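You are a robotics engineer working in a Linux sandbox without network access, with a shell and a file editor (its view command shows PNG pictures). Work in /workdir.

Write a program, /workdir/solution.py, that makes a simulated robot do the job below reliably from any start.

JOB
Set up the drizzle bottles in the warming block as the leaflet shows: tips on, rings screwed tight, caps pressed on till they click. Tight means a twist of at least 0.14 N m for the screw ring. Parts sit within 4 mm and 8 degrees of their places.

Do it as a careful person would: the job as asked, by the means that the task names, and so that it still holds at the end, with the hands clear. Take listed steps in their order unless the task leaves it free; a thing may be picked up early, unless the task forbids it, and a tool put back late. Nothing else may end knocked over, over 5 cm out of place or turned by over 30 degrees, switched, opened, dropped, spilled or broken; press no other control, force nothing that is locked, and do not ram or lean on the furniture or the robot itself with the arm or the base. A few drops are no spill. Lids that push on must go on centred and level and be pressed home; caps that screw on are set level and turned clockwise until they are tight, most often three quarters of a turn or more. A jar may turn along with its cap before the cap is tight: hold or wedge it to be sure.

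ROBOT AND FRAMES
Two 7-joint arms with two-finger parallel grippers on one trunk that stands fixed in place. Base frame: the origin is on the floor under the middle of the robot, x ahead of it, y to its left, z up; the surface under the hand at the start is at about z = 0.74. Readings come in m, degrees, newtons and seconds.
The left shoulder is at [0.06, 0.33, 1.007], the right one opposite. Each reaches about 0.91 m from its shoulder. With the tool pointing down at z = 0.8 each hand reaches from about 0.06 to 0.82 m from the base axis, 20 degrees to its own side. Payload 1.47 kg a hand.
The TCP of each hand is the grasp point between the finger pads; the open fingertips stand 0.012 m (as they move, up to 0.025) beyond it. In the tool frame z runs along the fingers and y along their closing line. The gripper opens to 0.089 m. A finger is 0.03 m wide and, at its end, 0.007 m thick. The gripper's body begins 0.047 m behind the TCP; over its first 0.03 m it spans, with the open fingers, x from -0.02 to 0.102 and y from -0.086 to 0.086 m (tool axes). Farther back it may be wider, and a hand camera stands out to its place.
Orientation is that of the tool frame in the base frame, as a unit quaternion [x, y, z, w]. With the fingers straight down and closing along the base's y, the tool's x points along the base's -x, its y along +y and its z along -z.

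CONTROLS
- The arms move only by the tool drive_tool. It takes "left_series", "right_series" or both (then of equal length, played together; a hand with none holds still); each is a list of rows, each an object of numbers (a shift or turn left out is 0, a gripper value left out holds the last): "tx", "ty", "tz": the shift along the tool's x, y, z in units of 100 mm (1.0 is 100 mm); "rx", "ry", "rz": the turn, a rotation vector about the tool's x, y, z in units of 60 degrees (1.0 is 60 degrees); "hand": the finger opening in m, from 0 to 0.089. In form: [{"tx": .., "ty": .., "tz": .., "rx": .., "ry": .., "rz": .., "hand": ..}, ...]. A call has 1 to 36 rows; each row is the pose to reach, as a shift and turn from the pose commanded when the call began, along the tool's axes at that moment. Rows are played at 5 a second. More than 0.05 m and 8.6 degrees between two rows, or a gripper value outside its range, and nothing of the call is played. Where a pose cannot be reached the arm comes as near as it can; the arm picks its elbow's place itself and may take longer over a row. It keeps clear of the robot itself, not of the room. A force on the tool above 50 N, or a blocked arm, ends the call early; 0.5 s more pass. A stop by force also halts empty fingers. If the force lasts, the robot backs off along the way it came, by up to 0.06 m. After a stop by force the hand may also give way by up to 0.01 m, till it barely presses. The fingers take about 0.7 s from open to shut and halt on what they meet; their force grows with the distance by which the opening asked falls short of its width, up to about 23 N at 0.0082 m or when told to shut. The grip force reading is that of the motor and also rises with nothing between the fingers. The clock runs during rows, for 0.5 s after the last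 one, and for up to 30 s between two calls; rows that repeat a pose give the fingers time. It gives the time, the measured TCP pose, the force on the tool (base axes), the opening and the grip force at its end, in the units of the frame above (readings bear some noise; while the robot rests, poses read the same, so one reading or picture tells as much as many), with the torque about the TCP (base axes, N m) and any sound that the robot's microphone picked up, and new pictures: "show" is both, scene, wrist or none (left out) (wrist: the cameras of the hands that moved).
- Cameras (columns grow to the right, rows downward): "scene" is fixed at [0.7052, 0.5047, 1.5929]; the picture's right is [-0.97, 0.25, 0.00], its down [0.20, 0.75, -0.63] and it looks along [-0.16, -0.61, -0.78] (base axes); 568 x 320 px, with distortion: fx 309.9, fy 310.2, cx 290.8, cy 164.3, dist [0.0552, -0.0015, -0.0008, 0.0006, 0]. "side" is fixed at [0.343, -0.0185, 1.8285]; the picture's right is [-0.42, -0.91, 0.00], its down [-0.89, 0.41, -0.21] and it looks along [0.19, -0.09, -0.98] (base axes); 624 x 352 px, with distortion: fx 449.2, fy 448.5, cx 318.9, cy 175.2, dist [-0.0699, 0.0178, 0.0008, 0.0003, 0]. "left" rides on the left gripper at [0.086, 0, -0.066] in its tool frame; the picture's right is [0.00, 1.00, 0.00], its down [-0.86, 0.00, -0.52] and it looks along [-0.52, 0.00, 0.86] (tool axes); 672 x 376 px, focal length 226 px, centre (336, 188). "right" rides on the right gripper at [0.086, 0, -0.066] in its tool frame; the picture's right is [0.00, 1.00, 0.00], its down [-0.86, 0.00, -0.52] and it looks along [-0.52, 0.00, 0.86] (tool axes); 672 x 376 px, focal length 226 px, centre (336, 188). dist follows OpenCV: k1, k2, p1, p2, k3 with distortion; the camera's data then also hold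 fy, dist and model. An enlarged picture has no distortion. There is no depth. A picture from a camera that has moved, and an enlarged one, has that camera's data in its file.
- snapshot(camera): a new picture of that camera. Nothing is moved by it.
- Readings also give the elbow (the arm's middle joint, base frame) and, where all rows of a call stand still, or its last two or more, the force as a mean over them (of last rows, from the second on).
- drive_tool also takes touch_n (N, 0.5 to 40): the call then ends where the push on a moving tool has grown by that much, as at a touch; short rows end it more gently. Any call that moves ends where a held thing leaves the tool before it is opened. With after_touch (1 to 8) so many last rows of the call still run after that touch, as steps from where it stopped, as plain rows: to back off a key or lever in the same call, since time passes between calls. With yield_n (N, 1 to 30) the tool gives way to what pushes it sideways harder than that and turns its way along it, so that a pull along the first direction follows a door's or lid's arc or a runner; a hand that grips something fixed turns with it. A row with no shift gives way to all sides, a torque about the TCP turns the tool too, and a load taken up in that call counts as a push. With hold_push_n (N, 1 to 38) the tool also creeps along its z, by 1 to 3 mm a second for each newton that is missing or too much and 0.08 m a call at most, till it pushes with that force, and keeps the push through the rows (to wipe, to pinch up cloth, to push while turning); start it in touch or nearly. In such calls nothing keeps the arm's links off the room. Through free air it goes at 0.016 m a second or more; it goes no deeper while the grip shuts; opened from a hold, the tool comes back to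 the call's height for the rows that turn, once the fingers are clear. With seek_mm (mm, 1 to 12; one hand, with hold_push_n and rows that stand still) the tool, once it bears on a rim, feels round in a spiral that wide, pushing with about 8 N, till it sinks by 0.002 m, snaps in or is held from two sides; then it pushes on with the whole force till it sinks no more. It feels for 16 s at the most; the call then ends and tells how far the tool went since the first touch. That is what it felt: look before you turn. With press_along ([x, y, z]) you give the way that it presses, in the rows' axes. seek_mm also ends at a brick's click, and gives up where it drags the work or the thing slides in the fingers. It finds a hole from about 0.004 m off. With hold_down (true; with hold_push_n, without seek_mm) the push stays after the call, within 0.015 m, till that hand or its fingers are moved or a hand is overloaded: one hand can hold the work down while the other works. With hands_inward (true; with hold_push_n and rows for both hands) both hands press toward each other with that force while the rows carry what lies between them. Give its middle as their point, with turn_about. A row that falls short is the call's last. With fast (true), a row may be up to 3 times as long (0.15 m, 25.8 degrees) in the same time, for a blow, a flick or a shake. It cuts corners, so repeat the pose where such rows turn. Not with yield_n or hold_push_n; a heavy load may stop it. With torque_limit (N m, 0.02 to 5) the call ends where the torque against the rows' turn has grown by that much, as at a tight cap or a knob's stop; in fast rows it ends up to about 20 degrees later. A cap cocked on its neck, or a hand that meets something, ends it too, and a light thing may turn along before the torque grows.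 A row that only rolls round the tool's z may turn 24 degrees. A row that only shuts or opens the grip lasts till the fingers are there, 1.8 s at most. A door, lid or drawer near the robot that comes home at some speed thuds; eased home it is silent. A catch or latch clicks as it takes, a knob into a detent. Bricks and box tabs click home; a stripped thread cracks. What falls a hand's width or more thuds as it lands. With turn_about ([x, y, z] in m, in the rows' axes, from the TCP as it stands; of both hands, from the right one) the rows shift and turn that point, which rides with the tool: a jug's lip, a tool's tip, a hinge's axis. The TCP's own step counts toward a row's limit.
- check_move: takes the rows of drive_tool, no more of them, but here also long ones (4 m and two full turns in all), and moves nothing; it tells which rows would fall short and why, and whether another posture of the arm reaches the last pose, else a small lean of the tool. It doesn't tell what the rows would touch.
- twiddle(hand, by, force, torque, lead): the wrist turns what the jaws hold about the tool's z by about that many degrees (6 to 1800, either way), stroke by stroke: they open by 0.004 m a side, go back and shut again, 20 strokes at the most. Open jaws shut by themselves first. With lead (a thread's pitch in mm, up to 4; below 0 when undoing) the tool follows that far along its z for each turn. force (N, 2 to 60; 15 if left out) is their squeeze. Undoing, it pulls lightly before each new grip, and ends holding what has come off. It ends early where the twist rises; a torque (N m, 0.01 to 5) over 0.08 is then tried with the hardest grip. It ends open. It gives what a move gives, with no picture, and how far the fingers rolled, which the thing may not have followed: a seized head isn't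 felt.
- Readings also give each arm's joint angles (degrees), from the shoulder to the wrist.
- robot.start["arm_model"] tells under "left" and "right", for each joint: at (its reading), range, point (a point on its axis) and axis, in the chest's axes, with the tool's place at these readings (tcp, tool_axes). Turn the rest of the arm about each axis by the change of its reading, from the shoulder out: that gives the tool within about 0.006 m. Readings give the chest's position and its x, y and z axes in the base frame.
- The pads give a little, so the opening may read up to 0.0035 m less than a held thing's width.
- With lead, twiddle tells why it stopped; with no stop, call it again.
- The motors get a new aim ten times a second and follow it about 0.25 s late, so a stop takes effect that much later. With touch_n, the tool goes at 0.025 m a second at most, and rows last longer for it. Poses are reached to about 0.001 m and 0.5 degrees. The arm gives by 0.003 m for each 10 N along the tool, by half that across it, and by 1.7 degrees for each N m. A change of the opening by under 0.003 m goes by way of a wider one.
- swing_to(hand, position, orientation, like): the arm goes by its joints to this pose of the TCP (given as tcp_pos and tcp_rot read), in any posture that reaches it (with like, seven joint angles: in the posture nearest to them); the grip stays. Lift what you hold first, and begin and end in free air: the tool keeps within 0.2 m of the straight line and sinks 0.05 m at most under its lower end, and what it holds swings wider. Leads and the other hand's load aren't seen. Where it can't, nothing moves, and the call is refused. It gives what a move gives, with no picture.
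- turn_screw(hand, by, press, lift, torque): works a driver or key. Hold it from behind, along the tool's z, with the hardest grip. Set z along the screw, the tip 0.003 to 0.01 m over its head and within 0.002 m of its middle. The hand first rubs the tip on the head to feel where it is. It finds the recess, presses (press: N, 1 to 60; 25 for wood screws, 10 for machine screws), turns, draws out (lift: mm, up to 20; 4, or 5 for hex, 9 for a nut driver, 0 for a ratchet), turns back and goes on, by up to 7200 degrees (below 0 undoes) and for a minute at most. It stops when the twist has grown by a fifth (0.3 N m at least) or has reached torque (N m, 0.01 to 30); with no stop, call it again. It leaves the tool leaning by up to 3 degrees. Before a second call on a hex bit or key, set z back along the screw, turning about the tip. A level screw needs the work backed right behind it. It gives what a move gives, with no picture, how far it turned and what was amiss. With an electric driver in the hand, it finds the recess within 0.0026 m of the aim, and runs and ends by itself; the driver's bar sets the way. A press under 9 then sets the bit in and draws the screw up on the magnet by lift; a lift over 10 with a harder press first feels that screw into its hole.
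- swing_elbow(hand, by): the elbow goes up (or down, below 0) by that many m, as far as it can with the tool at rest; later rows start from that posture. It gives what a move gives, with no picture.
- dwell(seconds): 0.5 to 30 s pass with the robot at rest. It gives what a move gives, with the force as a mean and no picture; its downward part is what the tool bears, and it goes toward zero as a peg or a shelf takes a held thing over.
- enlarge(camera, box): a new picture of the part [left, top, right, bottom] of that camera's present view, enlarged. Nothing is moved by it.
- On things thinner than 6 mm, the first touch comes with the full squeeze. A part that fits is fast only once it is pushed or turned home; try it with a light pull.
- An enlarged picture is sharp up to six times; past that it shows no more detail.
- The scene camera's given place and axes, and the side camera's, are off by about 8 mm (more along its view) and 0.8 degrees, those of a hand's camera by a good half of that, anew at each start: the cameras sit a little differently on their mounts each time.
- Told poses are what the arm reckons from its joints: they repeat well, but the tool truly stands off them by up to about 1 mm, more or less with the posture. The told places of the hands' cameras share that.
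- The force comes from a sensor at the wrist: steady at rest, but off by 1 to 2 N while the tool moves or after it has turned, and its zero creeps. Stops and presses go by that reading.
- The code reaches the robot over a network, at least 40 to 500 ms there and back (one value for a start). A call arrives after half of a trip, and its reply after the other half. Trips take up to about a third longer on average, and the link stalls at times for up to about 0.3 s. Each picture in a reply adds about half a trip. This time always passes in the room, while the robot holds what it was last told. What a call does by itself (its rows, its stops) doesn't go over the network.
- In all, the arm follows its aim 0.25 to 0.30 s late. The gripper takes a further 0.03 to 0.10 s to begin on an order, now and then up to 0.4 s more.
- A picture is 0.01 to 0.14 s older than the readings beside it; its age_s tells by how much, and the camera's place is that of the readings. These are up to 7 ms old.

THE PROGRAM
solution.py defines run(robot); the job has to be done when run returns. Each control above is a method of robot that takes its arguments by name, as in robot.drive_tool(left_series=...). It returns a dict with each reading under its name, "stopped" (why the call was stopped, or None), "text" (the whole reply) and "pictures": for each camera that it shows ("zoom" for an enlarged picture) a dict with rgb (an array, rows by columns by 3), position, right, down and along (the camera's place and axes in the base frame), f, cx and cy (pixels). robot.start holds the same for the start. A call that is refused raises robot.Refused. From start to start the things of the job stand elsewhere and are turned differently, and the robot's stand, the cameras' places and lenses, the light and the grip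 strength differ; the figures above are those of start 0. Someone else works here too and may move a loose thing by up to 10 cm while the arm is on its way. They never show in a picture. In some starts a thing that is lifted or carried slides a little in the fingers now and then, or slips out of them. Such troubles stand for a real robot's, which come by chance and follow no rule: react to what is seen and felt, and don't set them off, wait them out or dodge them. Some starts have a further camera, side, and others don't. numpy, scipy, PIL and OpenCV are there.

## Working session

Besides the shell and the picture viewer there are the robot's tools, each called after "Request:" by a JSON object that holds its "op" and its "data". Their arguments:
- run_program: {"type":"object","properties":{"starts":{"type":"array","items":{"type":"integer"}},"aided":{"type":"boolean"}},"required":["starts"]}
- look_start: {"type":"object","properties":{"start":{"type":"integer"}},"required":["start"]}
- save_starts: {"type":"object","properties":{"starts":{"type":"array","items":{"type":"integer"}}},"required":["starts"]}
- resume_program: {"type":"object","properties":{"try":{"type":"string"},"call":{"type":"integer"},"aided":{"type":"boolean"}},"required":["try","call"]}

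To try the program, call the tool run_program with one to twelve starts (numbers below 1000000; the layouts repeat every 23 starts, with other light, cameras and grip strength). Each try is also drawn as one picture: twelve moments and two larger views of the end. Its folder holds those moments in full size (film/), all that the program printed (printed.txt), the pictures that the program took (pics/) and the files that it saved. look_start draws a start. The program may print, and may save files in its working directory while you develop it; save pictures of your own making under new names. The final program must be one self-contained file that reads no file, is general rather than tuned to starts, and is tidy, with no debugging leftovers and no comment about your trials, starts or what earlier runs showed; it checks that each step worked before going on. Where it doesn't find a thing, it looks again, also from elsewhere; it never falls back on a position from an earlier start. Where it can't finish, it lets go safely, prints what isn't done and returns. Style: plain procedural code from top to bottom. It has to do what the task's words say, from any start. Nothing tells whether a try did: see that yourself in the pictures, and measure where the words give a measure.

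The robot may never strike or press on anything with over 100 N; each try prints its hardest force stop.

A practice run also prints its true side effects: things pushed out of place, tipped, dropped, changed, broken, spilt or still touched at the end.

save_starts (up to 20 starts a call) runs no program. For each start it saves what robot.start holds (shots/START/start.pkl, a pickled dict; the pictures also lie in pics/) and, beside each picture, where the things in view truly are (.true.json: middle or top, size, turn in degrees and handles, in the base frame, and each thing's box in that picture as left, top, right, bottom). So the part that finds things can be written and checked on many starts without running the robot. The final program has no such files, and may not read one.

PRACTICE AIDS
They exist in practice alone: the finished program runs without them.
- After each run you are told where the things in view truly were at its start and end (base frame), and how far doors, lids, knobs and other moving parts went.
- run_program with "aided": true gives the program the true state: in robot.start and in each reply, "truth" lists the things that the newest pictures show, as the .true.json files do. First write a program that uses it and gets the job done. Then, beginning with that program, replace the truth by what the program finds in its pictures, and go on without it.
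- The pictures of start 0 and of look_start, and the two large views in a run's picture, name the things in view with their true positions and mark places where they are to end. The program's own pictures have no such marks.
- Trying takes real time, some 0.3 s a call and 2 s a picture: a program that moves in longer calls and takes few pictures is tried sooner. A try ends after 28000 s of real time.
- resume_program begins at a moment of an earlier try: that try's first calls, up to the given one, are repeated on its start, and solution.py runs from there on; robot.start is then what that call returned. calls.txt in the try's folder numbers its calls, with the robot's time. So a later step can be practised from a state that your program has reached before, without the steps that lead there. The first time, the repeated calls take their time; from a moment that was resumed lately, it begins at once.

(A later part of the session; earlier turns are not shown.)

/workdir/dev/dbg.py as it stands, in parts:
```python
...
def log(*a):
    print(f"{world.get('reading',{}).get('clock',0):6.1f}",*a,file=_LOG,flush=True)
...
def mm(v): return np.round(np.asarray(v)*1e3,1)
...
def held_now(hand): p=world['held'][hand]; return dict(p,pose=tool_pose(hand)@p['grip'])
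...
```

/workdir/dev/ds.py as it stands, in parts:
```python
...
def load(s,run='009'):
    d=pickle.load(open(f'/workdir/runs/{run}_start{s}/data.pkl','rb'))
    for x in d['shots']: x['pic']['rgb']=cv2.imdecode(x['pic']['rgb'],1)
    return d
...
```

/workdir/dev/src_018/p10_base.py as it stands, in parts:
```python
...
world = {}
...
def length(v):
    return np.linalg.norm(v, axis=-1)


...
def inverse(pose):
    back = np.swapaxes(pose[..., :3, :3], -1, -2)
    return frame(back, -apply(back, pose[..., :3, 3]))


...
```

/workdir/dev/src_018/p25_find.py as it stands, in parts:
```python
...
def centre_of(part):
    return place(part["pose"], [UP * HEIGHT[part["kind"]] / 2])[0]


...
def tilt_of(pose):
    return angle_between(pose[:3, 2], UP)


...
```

View /workdir/runs/018_start107/film.png

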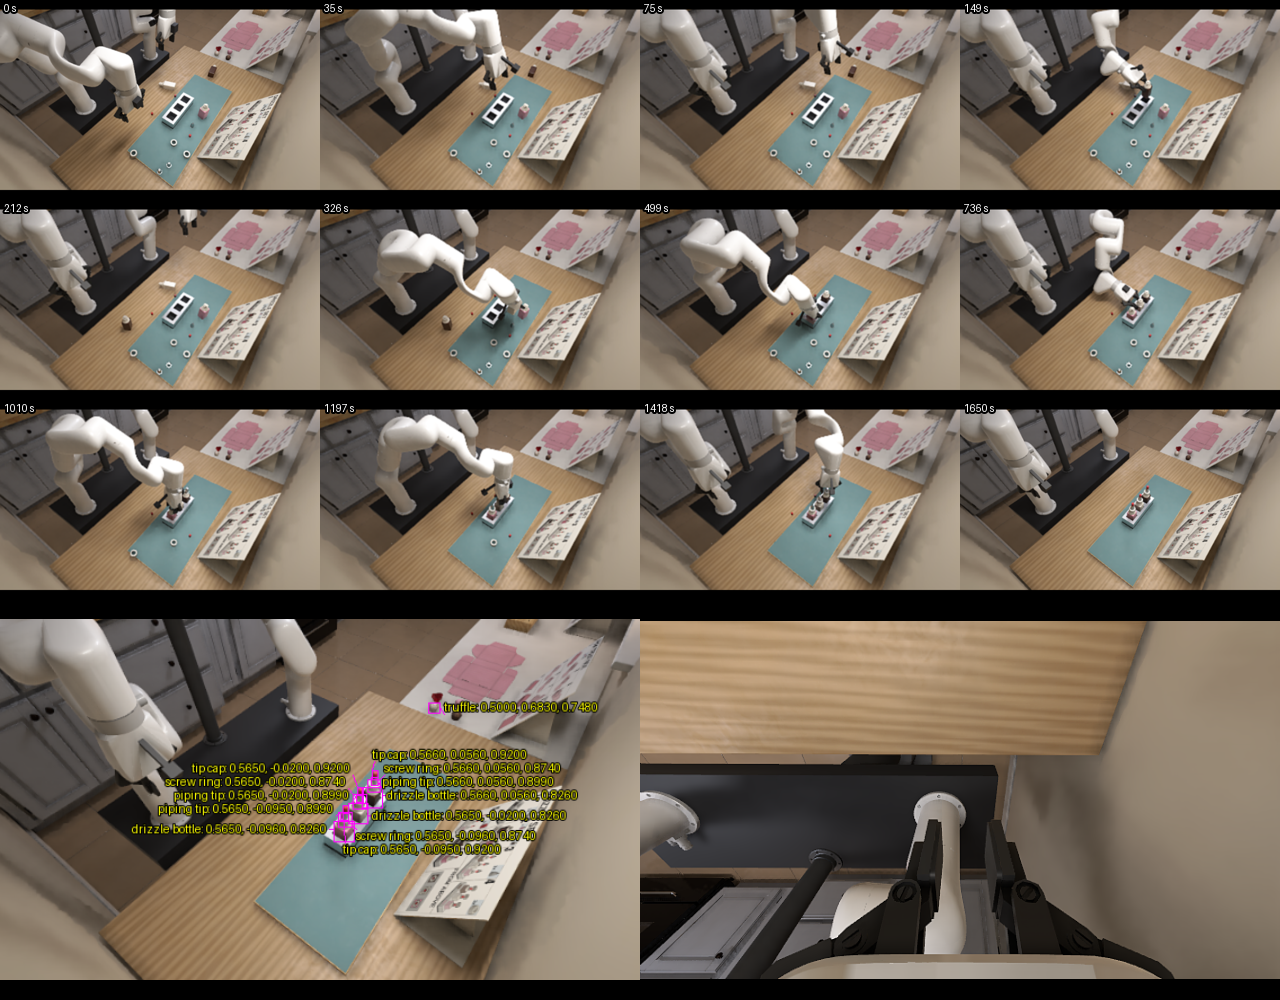

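```bash
cd /workdir/runs; awk '{printf "%s:%s(%s) ", $1, substr($4,1,3), int($2)}' 018_start107/calls.txt | fold -w 220 | head -24; ls 018_start107/pics | grep png | head -120 | tr '\n' ' '
```

```text
1:swi(1) 2:swi(3) 3:swi(5) 4:dri(6) 5:swi(9) 6:swi(11) 7:swi(13) 8:enl(13) 9:swi(17) 10:swi(19) 11:enl(20) 12:swi(23) 13:enl(23) 14:swi(25) 15:swi(27) 16:enl(27) 17:swi(29) 18:swi(31) 19:enl(32) 20:swi(34) 21:enl(35) 22:
swi(36) 23:enl(37) 24:swi(39) 25:enl(39) 26:swi(40) 27:swi(42) 28:enl(42) 29:swi(44) 30:swi(46) 31:dri(47) 32:swi(49) 33:swi(52) 34:enl(52) 35:swi(55) 36:swi(57) 37:enl(57) 38:swi(60) 39:enl(60) 40:swi(62) 41:swi(64) 42:
enl(65) 43:swi(67) 44:swi(70) 45:enl(70) 46:swi(74) 47:enl(75) 48:swi(77) 49:enl(77) 50:swi(79) 51:swi(80) 52:enl(81) 53:swi(84) 54:enl(84) 55:dri(116) 56:swi(118) 57:swi(120) 58:dri(122) 59:enl(122) 60:dri(124) 61:enl(1
24) 62:dri(127) 63:dri(131) 64:dri(133) 65:dri(134) 66:dri(137) 67:swi(139) 68:dri(142) 69:dri(144) 70:dri(146) 71:swi(148) 72:dri(151) 73:enl(151) 74:dri(153) 75:enl(154) 76:dwe(155) 77:swi(157) 78:swi(160) 79:dri(162) 
80:dri(164) 81:dri(165) 82:dri(167) 83:swi(169) 84:swi(171) 85:swi(174) 86:swi(176) 87:dri(177) 88:swi(179) 89:swi(180) 90:enl(180) 91:swi(182) 92:swi(184) 93:enl(184) 94:swi(186) 95:enl(186) 96:swi(188) 97:swi(189) 98:e
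nl(189) 99:swi(191) 100:swi(193) 101:enl(193) 102:swi(195) 103:swi(197) 104:dri(199) 105:swi(201) 106:swi(202) 107:enl(203) 108:swi(204) 109:swi(206) 110:enl(206) 111:swi(209) 112:enl(209) 113:swi(211) 114:swi(213) 115:e
nl(213) 116:swi(216) 117:enl(216) 118:dri(247) 119:swi(250) 120:swi(251) 121:swi(254) 122:swi(256) 123:swi(258) 124:swi(260) 125:swi(261) 126:swi(263) 127:dri(264) 128:enl(264) 129:dri(266) 130:enl(266) 131:dri(269) 132:
dri(273) 133:dri(275) 134:dri(277) 135:dri(278) 136:swi(280) 137:swi(281) 138:dri(283) 139:dri(285) 140:dri(287) 141:swi(289) 142:swi(291) 143:dri(294) 144:enl(294) 145:dri(298) 146:enl(298) 147:enl(298) 148:dri(300) 149
:dri(303) 150:dri(304) 151:dri(310) 152:dri(311) 153:dri(313) 154:dri(315) 155:dri(317) 156:dwe(319) 157:swi(320) 158:dri(322) 159:enl(322) 160:dri(325) 161:enl(326) 162:enl(326) 163:dri(328) 164:dri(330) 165:dri(331) 16
6:dri(336) 167:dri(338) 168:dri(340) 169:dri(342) 170:dri(344) 171:dwe(346) 172:swi(347) 173:dri(349) 174:enl(349) 175:dri(352) 176:enl(352) 177:enl(353) 178:dri(355) 179:dri(357) 180:dri(358) 181:dri(363) 182:dri(365) 1
83:dri(367) 184:dri(369) 185:dri(371) 186:dwe(372) 187:swi(373) 188:dri(375) 189:enl(376) 190:dri(379) 191:enl(379) 192:enl(379) 193:dri(382) 194:dri(384) 195:dri(385) 196:dwe(387) 197:swi(388) 198:swi(391) 199:dri(392) 
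200:dri(393) 201:dri(395) 202:dri(396) 203:swi(401) 204:swi(404) 205:dri(405) 206:enl(405) 207:dri(407) 208:enl(407) 209:dri(411) 210:dri(415) 211:dri(417) 212:dri(419) 213:dri(421) 214:swi(422) 215:swi(424) 216:swi(427)
 217:dri(429) 218:enl(429) 219:dri(433) 220:enl(433) 221:enl(433) 222:dri(435) 223:dri(438) 224:dri(439) 225:dri(441) 226:dri(446) 227:dri(447) 228:dri(450) 229:dri(451) 230:enl(451) 231:dri(454) 232:enl(454) 233:swi(460
) 234:swi(461) 235:dri(462) 236:enl(463) 237:dri(465) 238:enl(465) 239:dri(468) 240:dri(472) 241:dri(474) 242:dri(476) 243:dri(477) 244:swi(479) 245:swi(480) 246:dri(482) 247:enl(483) 248:dri(486) 249:enl(486) 250:enl(48
6) 251:dri(489) 252:dri(491) 253:dri(492) 254:dri(498) 255:dri(499) 256:dri(501) 257:dri(502) 258:enl(502) 259:dri(505) 260:enl(505) 261:swi(513) 262:swi(516) 263:dri(517) 264:enl(517) 265:dri(519) 266:enl(519) 267:dri(5
22) 268:dri(526) 269:dri(528) 270:dri(529) 271:dri(531) 272:swi(533) 273:dwe(535) 274:dri(537) 275:swi(539) 276:swi(541) 277:enl(541) 278:swi(543) 279:swi(545) 280:enl(545) 281:swi(547) 282:swi(549) 283:enl(550) 284:swi(
552) 285:enl(552) 286:swi(554) 287:swi(556) 288:enl(556) 289:swi(559) 290:dri(560) 291:swi(562) 292:swi(563) 293:enl(564) 294:swi(565) 295:swi(567) 296:enl(567) 297:swi(569) 298:swi(571) 299:enl(571) 300:swi(573) 301:swi
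(575) 302:enl(575) 303:swi(577) 304:swi(579) 305:enl(579) 306:dri(610) 307:swi(611) 308:swi(613) 309:dri(614) 310:enl(614) 311:dri(616) 312:enl(617) 313:swi(619) 314:swi(622) 315:dri(623) 316:swi(625) 317:swi(628) 318:en
l(628) 319:swi(629) 320:swi(631) 321:enl(631) 322:swi(633) 323:enl(633) 324:swi(635) 325:enl(635) 326:swi(637) 327:swi(640) 328:enl(640) 329:swi(642) 330:swi(644) 331:dri(646) 332:swi(648) 333:swi(650) 334:enl(650) 335:s
wi(653) 336:swi(654) 337:enl(654) 338:swi(656) 339:enl(657) 340:swi(659) 341:enl(659) 342:swi(660) 343:swi(662) 344:enl(662) 345:dri(694) 346:swi(696) 347:dri(697) 348:enl(697) 349:dri(699) 350:enl(699) 351:dri(702) 352:
dri(706) 353:dri(708) 354:dri(710) 355:dri(711) 356:swi(714) 357:swi(717) 358:swi(718) 359:dri(720) 360:enl(720) 361:dri(722) 362:enl(722) 363:enl(722) 364:dri(725) 365:dri(727) 366:dri(728) 367:dri(730) 368:dri(735) 369
:dri(737) 370:dri(739) 371:dri(740) 372:enl(740) 373:dri(742) 374:enl(742) 375:dri(747) 376:swi(749) 377:swi(751) 378:swi(754) 379:swi(756) 380:swi(759) 381:swi(761) 382:dri(762) 383:enl(762) 384:dri(765) 385:enl(765) 38
6:dri(769) 387:dri(772) 388:dri(774) 389:dri(776) 390:dri(777) 391:swi(779) 392:dri(781) 393:enl(781) 394:dri(784) 395:enl(784) 396:enl(785) 397:dri(786) 398:dri(788) 399:dri(789) 400:dri(792) 401:dri(793) 402:dri(795) 4
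03:dri(796) 404:enl(796) 405:dri(798) 406:enl(798) 407:swi(804) 408:swi(805) 409:dri(806) 410:enl(807) 411:dri(809) 412:enl(809) 413:dri(811) 414:dri(815) 415:dri(817) 416:dri(819) 417:dri(820) 418:swi(822) 419:swi(828) 
000_left.png 000_right.png 000_scene.png 000_side.png 010_zoom.png 014_zoom.png 017_zoom.png 020_zoom.png 024_zoom.png 027_zoom.png 029_zoom.png 031_zoom.png 035_zoom.png 043_zoom.png 046_zoom.png 049_zoom.png 052_zoom.png 056_zoom.png 059_zoom.png 061_zoom.png 065_zoom.png 067_zoom.png 073_zoom.png 076_zoom.png 092_zoom.png 094_zoom.png 112_zoom.png 115_zoom.png 117_zoom.png 121_zoom.png 124_zoom.png 131_zoom.png 134_zoom.png 136_zoom.png 140_zoom.png 142_zoom.png 155_zoom.png 157_zoom.png 174_zoom.png 176_zoom.png 177_zoom.png 190_zoom.png 192_zoom.png 193_zoom.png 207_zoom.png 209_zoom.png 210_zoom.png 223_zoom.png 225_zoom.png 226_zoom.png 242_zoom.png 244_zoom.png 255_zoom.png 257_zoom.png 258_zoom.png 268_zoom.png 270_zoom.png 274_zoom.png 276_zoom.png 286_zoom.png 288_zoom.png 289_zoom.png 298_zoom.png 300_zoom.png 304_zoom.png 306_zoom.png 318_zoom.png 321_zoom.png 324_zoom.png 326_zoom.png 330_zoom.png 335_zoom.png 338_zoom.png 341_zoom.png 344_zoom.png 347_zoom.png 353_zoom.png 355_zoom.png 361_zoom.png 364_zoom.png 366_zoom.png 368_zoom.png 371_zoom.png 378_zoom.png 381_zoom.png 383_zoom.png 385_zoom.png 388_zoom.png 393_zoom.png 395_zoom.png 405_zoom.png 407_zoom.png 408_zoom.png 418_zoom.png 420_zoom.png 429_zoom.png 431_zoom.png 440_zoom.png 442_zoom.png 443_zoom.png 451_zoom.png 453_zoom.png 457_zoom.png 459_zoom.png 469_zoom.png 471_zoom.png 472_zoom.png 480_zoom.png 482_zoom.png 485_zoom.png 487_zoom.png 497_zoom.png 499_zoom.png 500_zoom.png 508_zoom.png 510_zoom.png 515_zoom.png 517_zoom.png 526_zoom.png 528_zoom.png 
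```

```bash
cd /workdir/runs/018_start107/pics; python3 -c "
import cv2,numpy as np
n=[92,94,155,157,174,176,177,190,192,193,223,226]
ims=[cv2.resize(cv2.imread(f'{k:03d}_zoom.png'),(500,280)) for k in n]
for k,i in zip(n,ims): cv2.putText(i,str(k),(5,20),0,0.7,(0,255,255),2)
cv2.imwrite('/workdir/dev/v.png',np.vstack([np.hstack(ims[i:i+3]) for i in range(0,12,3)]))
"; cat 177_zoom.json
```

```text
{"position": [0.6511, -0.1377, 0.9383], "right": [-0.9999, 0.014, -0.003], "down": [0.0042, 0.4851, 0.8744], "along": [0.0137, 0.8743, -0.4852], "f": 290.1, "cx": 328.3, "cy": 134.9, "age_s": 0.044}
```

View /workdir/dev/v.png

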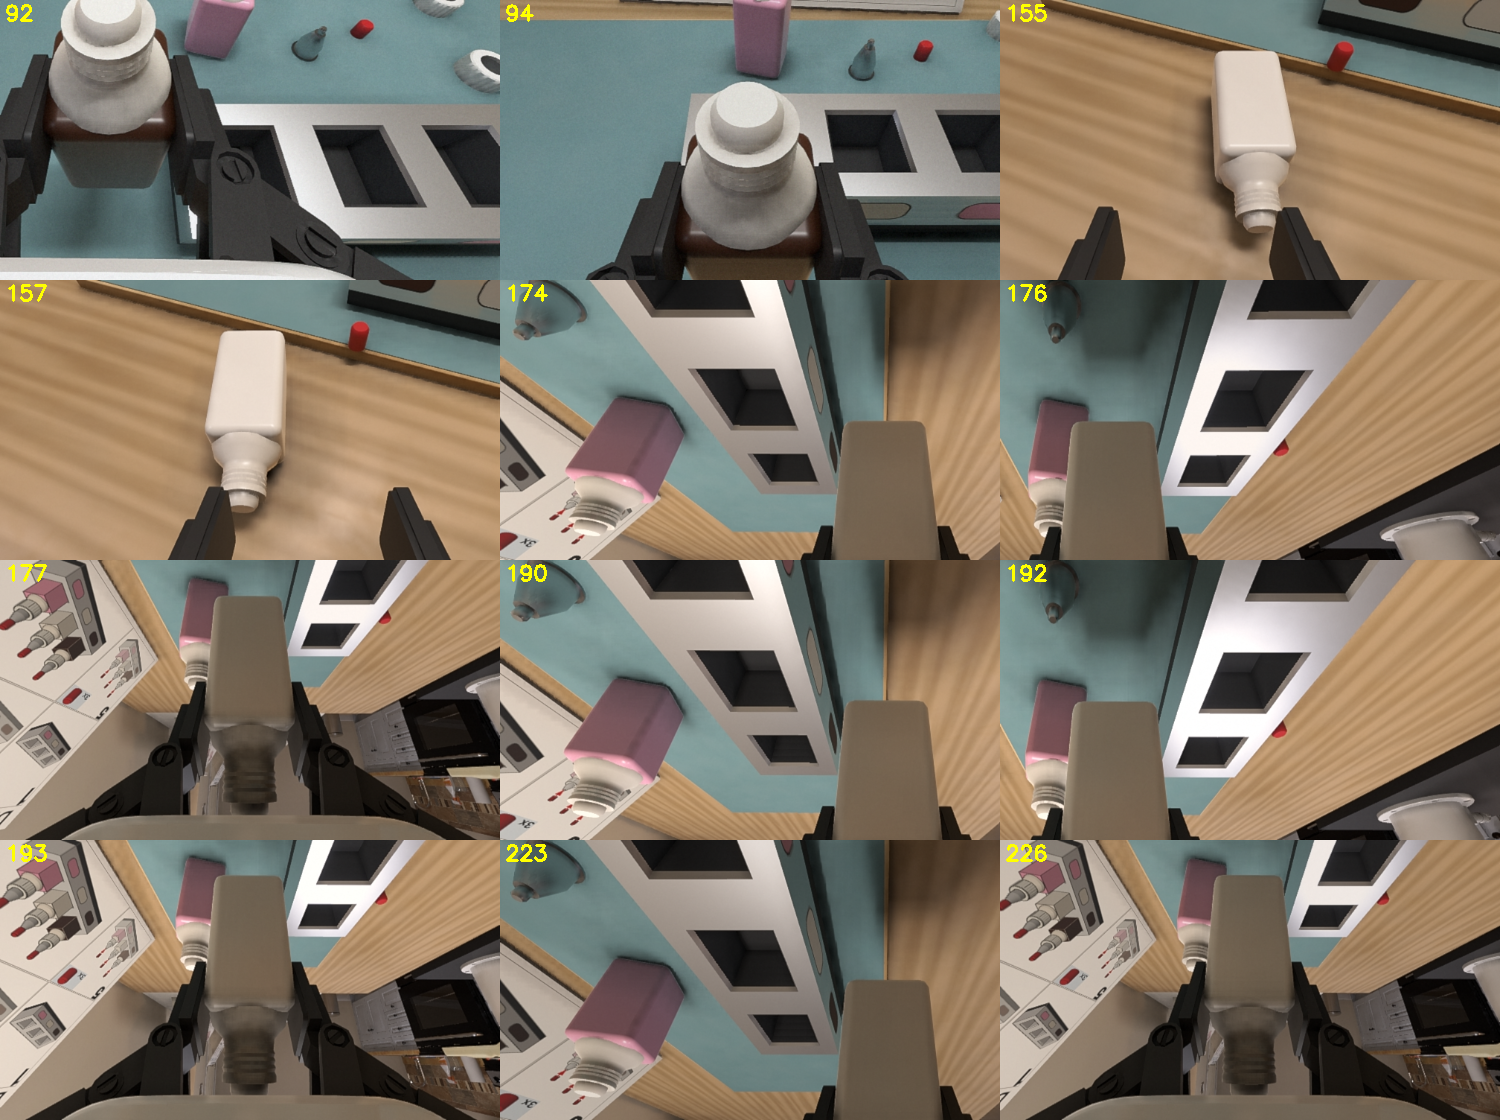

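```bash
cd /workdir/dev; cat build.sh; cp dbg.py dbg_b.py; cat >> dbg_b.py <<'EOF'
_steps_left=steps_left
def steps_left(): return [s for s in _steps_left() if s[0]=='bottle']
_feel=feel_toward
def feel_toward(robot,hand,target,*a):
    r=_feel(robot,hand,target,*a)
    if r[0]['stopped'] and hand in world['held']:
        h=held_now(hand); b=inverse(world['block'])@h['pose']
        log('     foot in block',mm(b[:3,3]),'axis',mm(b[:3,2]),'T',r[0][hand+'_ft_torque'])
        z=robot.r.snapshot(camera='scene') 
        T=[t for t in z.get('truth',[]) if t['name']=='drizzle bottle' or 'block' in t['name']]
        log('     truth',[(t['name'],t['centre'],t.get('tilt'),t.get('turn')) for t in T if length(np.array(t['centre'])-centre_of(h))<0.13],'believed',mm(centre_of(h)),round(tilt_of(h['pose']),1))
    return r
EOF
python3 - <<'EOF'
import json,glob
t=json.load(open(glob.glob('/workdir/shots/105/pics/*scene.true.json')[0]))
print(t if isinstance(t,dict) and 0 else [x for x in (t if isinstance(t,list) else t.get('things',t))][:3])
EOF
```

```text
#!/bin/sh
cd /workdir/dev; cat src/p*.py $1 > ../solution.py; python -m pyflakes ../solution.py 2>/dev/null; python -c "import ast;ast.parse(open('/workdir/solution.py').read())"; wc -l ../solution.py
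[{'name': 'drizzle bottle', 'centre': [0.694, 0.254, 0.812], 'size': [0.044, 0.044, 0.12], 'yaw': 49.0, 'tilt': 0, 'foot_top_z': [0.752, 0.872], 'box': [189, 268, 219, 300]}, {'name': 'piping tip', 'centre': [0.539, -0.271, 0.748], 'size': [0.025, 0.025, 0.04], 'yaw': 102.0, 'tilt': 107, 'foot_top_z': [0.725, 0.771], 'box': [327, 145, 340, 155]}, {'name': 'drizzle bottle', 'centre': [0.649, 0.101, 0.812], 'size': [0.044, 0.044, 0.12], 'yaw': 95.0, 'tilt': 0, 'foot_top_z': [0.752, 0.872], 'box': [238, 218, 261, 249]}]
```

```bash
cd /workdir/dev; sed -i "s/t.get('turn')/t.get('yaw')/; s/snapshot(camera='scene') /snapshot(camera=hand)/" dbg_b.py; ./build.sh dbg_b.py
```

```text
2007 ../solution.py
```

Request:
{"op": "run_program", "data": {"starts": [101,105,107], "aided": true}}

```text
start 101: the program ran to its end; ended at 620 s after 326 calls; force stops 0; side effects: none; picture: runs/020_start101/film.png
truly, at the start (base frame, m): drizzle bottle middle [0.62, 0.447, 0.762], turned 16.0 degrees; piping tip middle [0.651, -0.289, 0.772], turned -72.0 degrees; drizzle bottle middle [0.369, 0.17, 0.762], turned 171.0 degrees; piping tip middle [0.712, -0.412, 0.76], turned -57.0 degrees; drizzle bottle middle [0.381, 0.285, 0.762], turned 74.0 degrees; piping tip middle [0.728, -0.32, 0.772], turned -133.0 degrees; screw ring middle [0.663, -0.344, 0.762], turned -80.0 degrees; tip cap middle [0.749, 0.045, 0.761], turned 125.0 degrees; screw ring middle [0.477, -0.403, 0.756], turned 31.0 degrees; tip cap middle [0.67, 0.017, 0.761], turned 78.0 degrees; screw ring middle [0.484, -0.119, 0.762], turned 167.0 degrees; tip cap middle [0.624, -0.153, 0.761], turned 90.0 degrees; warming block middle [0.565, -0.02, 0.78], turned -90.0 degrees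; drizzle set parts board middle [0.625, -0.02, 0.746], turned -90.0 degrees
truly, at the end (base frame, m): drizzle bottle middle [0.565, 0.056, 0.826], turned 180.0 degrees; piping tip middle [0.651, -0.289, 0.772], turned -72.0 degrees; drizzle bottle middle [0.565, -0.02, 0.826], turned -179.0 degrees; piping tip middle [0.712, -0.412, 0.76], turned -57.0 degrees; drizzle bottle middle [0.564, -0.097, 0.826], turned -90.0 degrees; piping tip middle [0.728, -0.32, 0.772], turned -133.0 degrees; screw ring middle [0.663, -0.344, 0.762], turned -80.0 degrees; tip cap middle [0.749, 0.045, 0.761], turned 125.0 degrees; screw ring middle [0.477, -0.403, 0.756], turned 30.0 degrees; tip cap middle [0.67, 0.017, 0.761], turned 78.0 degrees; screw ring middle [0.598, 0.221, 0.762], turned 45.0 degrees; tip cap middle [0.624, -0.153, 0.761], turned 90.0 degrees; truffle middle [0.5, 0.683, 0.748], turned 36.0 degrees
Setback: a bottle didn't go home
Setback: a bottle didn't go home
Setback: a bottle didn't go home
Setback: a bottle didn't go home
Setback: a bottle isn't where it was seen
All three bottles are set up.

start 105: the program ran to its end; ended at 394 s after 220 calls; force stops 0; side effects: none; picture: runs/020_start105/film.png
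truly, at the start (base frame, m): drizzle bottle middle [0.694, 0.254, 0.812], turned 49.0 degrees; piping tip middle [0.539, -0.271, 0.748], turned 102.0 degrees; drizzle bottle middle [0.649, 0.101, 0.812], turned 95.0 degrees; piping tip middle [0.731, -0.246, 0.772], turned -6.0 degrees; drizzle bottle middle [0.836, 0.125, 0.812], turned -139.0 degrees; piping tip middle [0.709, -0.311, 0.772], turned -17.0 degrees; screw ring middle [0.599, -0.429, 0.762], turned 104.0 degrees; tip cap middle [0.549, -0.401, 0.749], turned 147.0 degrees; screw ring middle [0.794, -0.04, 0.762], turned 88.0 degrees; tip cap middle [0.635, -0.371, 0.761], turned 66.0 degrees; screw ring middle [0.854, -0.147, 0.762], turned -169.0 degrees; tip cap middle [0.553, -0.363, 0.749], turned 46.0 degrees; warming block middle [0.665, -0.07, 0.78], turned -90.0 degrees
truly, at the end (base frame, m): drizzle bottle middle [0.666, 0.005, 0.826], turned -1.0 degrees; piping tip middle [0.539, -0.271, 0.748], turned 102.0 degrees; drizzle bottle middle [0.665, -0.071, 0.826], turned 90.0 degrees; piping tip middle [0.731, -0.246, 0.772], turned -6.0 degrees; drizzle bottle middle [0.665, -0.147, 0.826], turned -90.0 degrees; piping tip middle [0.709, -0.311, 0.772], turned -17.0 degrees; screw ring middle [0.599, -0.429, 0.762], turned 104.0 degrees; tip cap middle [0.549, -0.401, 0.749], turned 147.0 degrees; screw ring middle [0.825, 0.04, 0.762], turned 87.0 degrees; tip cap middle [0.635, -0.371, 0.761], turned 66.0 degrees; screw ring middle [0.854, -0.147, 0.762], turned -169.0 degrees; tip cap middle [0.553, -0.363, 0.749], turned 46.0 degrees
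Setback: a ring wasn't grasped
Setback: a bottle didn't go home
All three bottles are set up.

start 107: the program ran to its end; ended at 491 s after 259 calls; force stops 0; side effects: none; picture: runs/020_start107/film.png
truly, at the start (base frame, m): drizzle bottle middle [0.572, 0.454, 0.762], turned 10.0 degrees; piping tip middle [0.686, -0.053, 0.772], turned -135.0 degrees; drizzle bottle middle [0.379, 0.122, 0.762], turned 111.0 degrees; piping tip middle [0.682, -0.371, 0.772], turned 85.0 degrees; drizzle bottle middle [0.7, 0.045, 0.812], turned 165.0 degrees; piping tip middle [0.702, -0.318, 0.772], turned -136.0 degrees; screw ring middle [0.521, -0.381, 0.762], turned -73.0 degrees; tip cap middle [0.479, 0.076, 0.761], turned -123.0 degrees; screw ring middle [0.748, -0.222, 0.762], turned -104.0 degrees; tip cap middle [0.708, -0.118, 0.761], turned -50.0 degrees; screw ring middle [0.658, -0.209, 0.762], turned -15.0 degrees; tip cap middle [0.437, -0.123, 0.749], turned -63.0 degrees; warming block middle [0.565, -0.02, 0.78], turned -90.0 degrees; drizzle set parts board middle [0.625, -0.02, 0.746], turned -90.0 degrees
truly, at the end (base frame, m): drizzle bottle middle [0.564, 0.057, 0.826], turned 90.0 degrees; piping tip middle [0.686, -0.053, 0.772], turned -135.0 degrees; drizzle bottle middle [0.564, -0.02, 0.826], turned 0.0 degrees; piping tip middle [0.682, -0.371, 0.772], turned 85.0 degrees; drizzle bottle middle [0.565, -0.096, 0.826], turned 89.0 degrees; piping tip middle [0.702, -0.318, 0.772], turned -136.0 degrees; screw ring middle [0.521, -0.381, 0.762], turned -73.0 degrees; tip cap middle [0.479, 0.076, 0.761], turned -123.0 degrees; screw ring middle [0.748, -0.222, 0.762], turned -104.0 degrees; tip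 cap middle [0.708, -0.118, 0.761], turned -50.0 degrees; screw ring middle [0.658, -0.209, 0.762], turned -15.0 degrees; tip cap middle [0.437, -0.123, 0.749], turned -63.0 degrees; truffle middle [0.5, 0.683, 0.748], turned 36.0 degrees
Setback: the seat for a bottle doesn't look as it should
Setback: a bottle has slipped in the fingers
All three bottles are set up.
```

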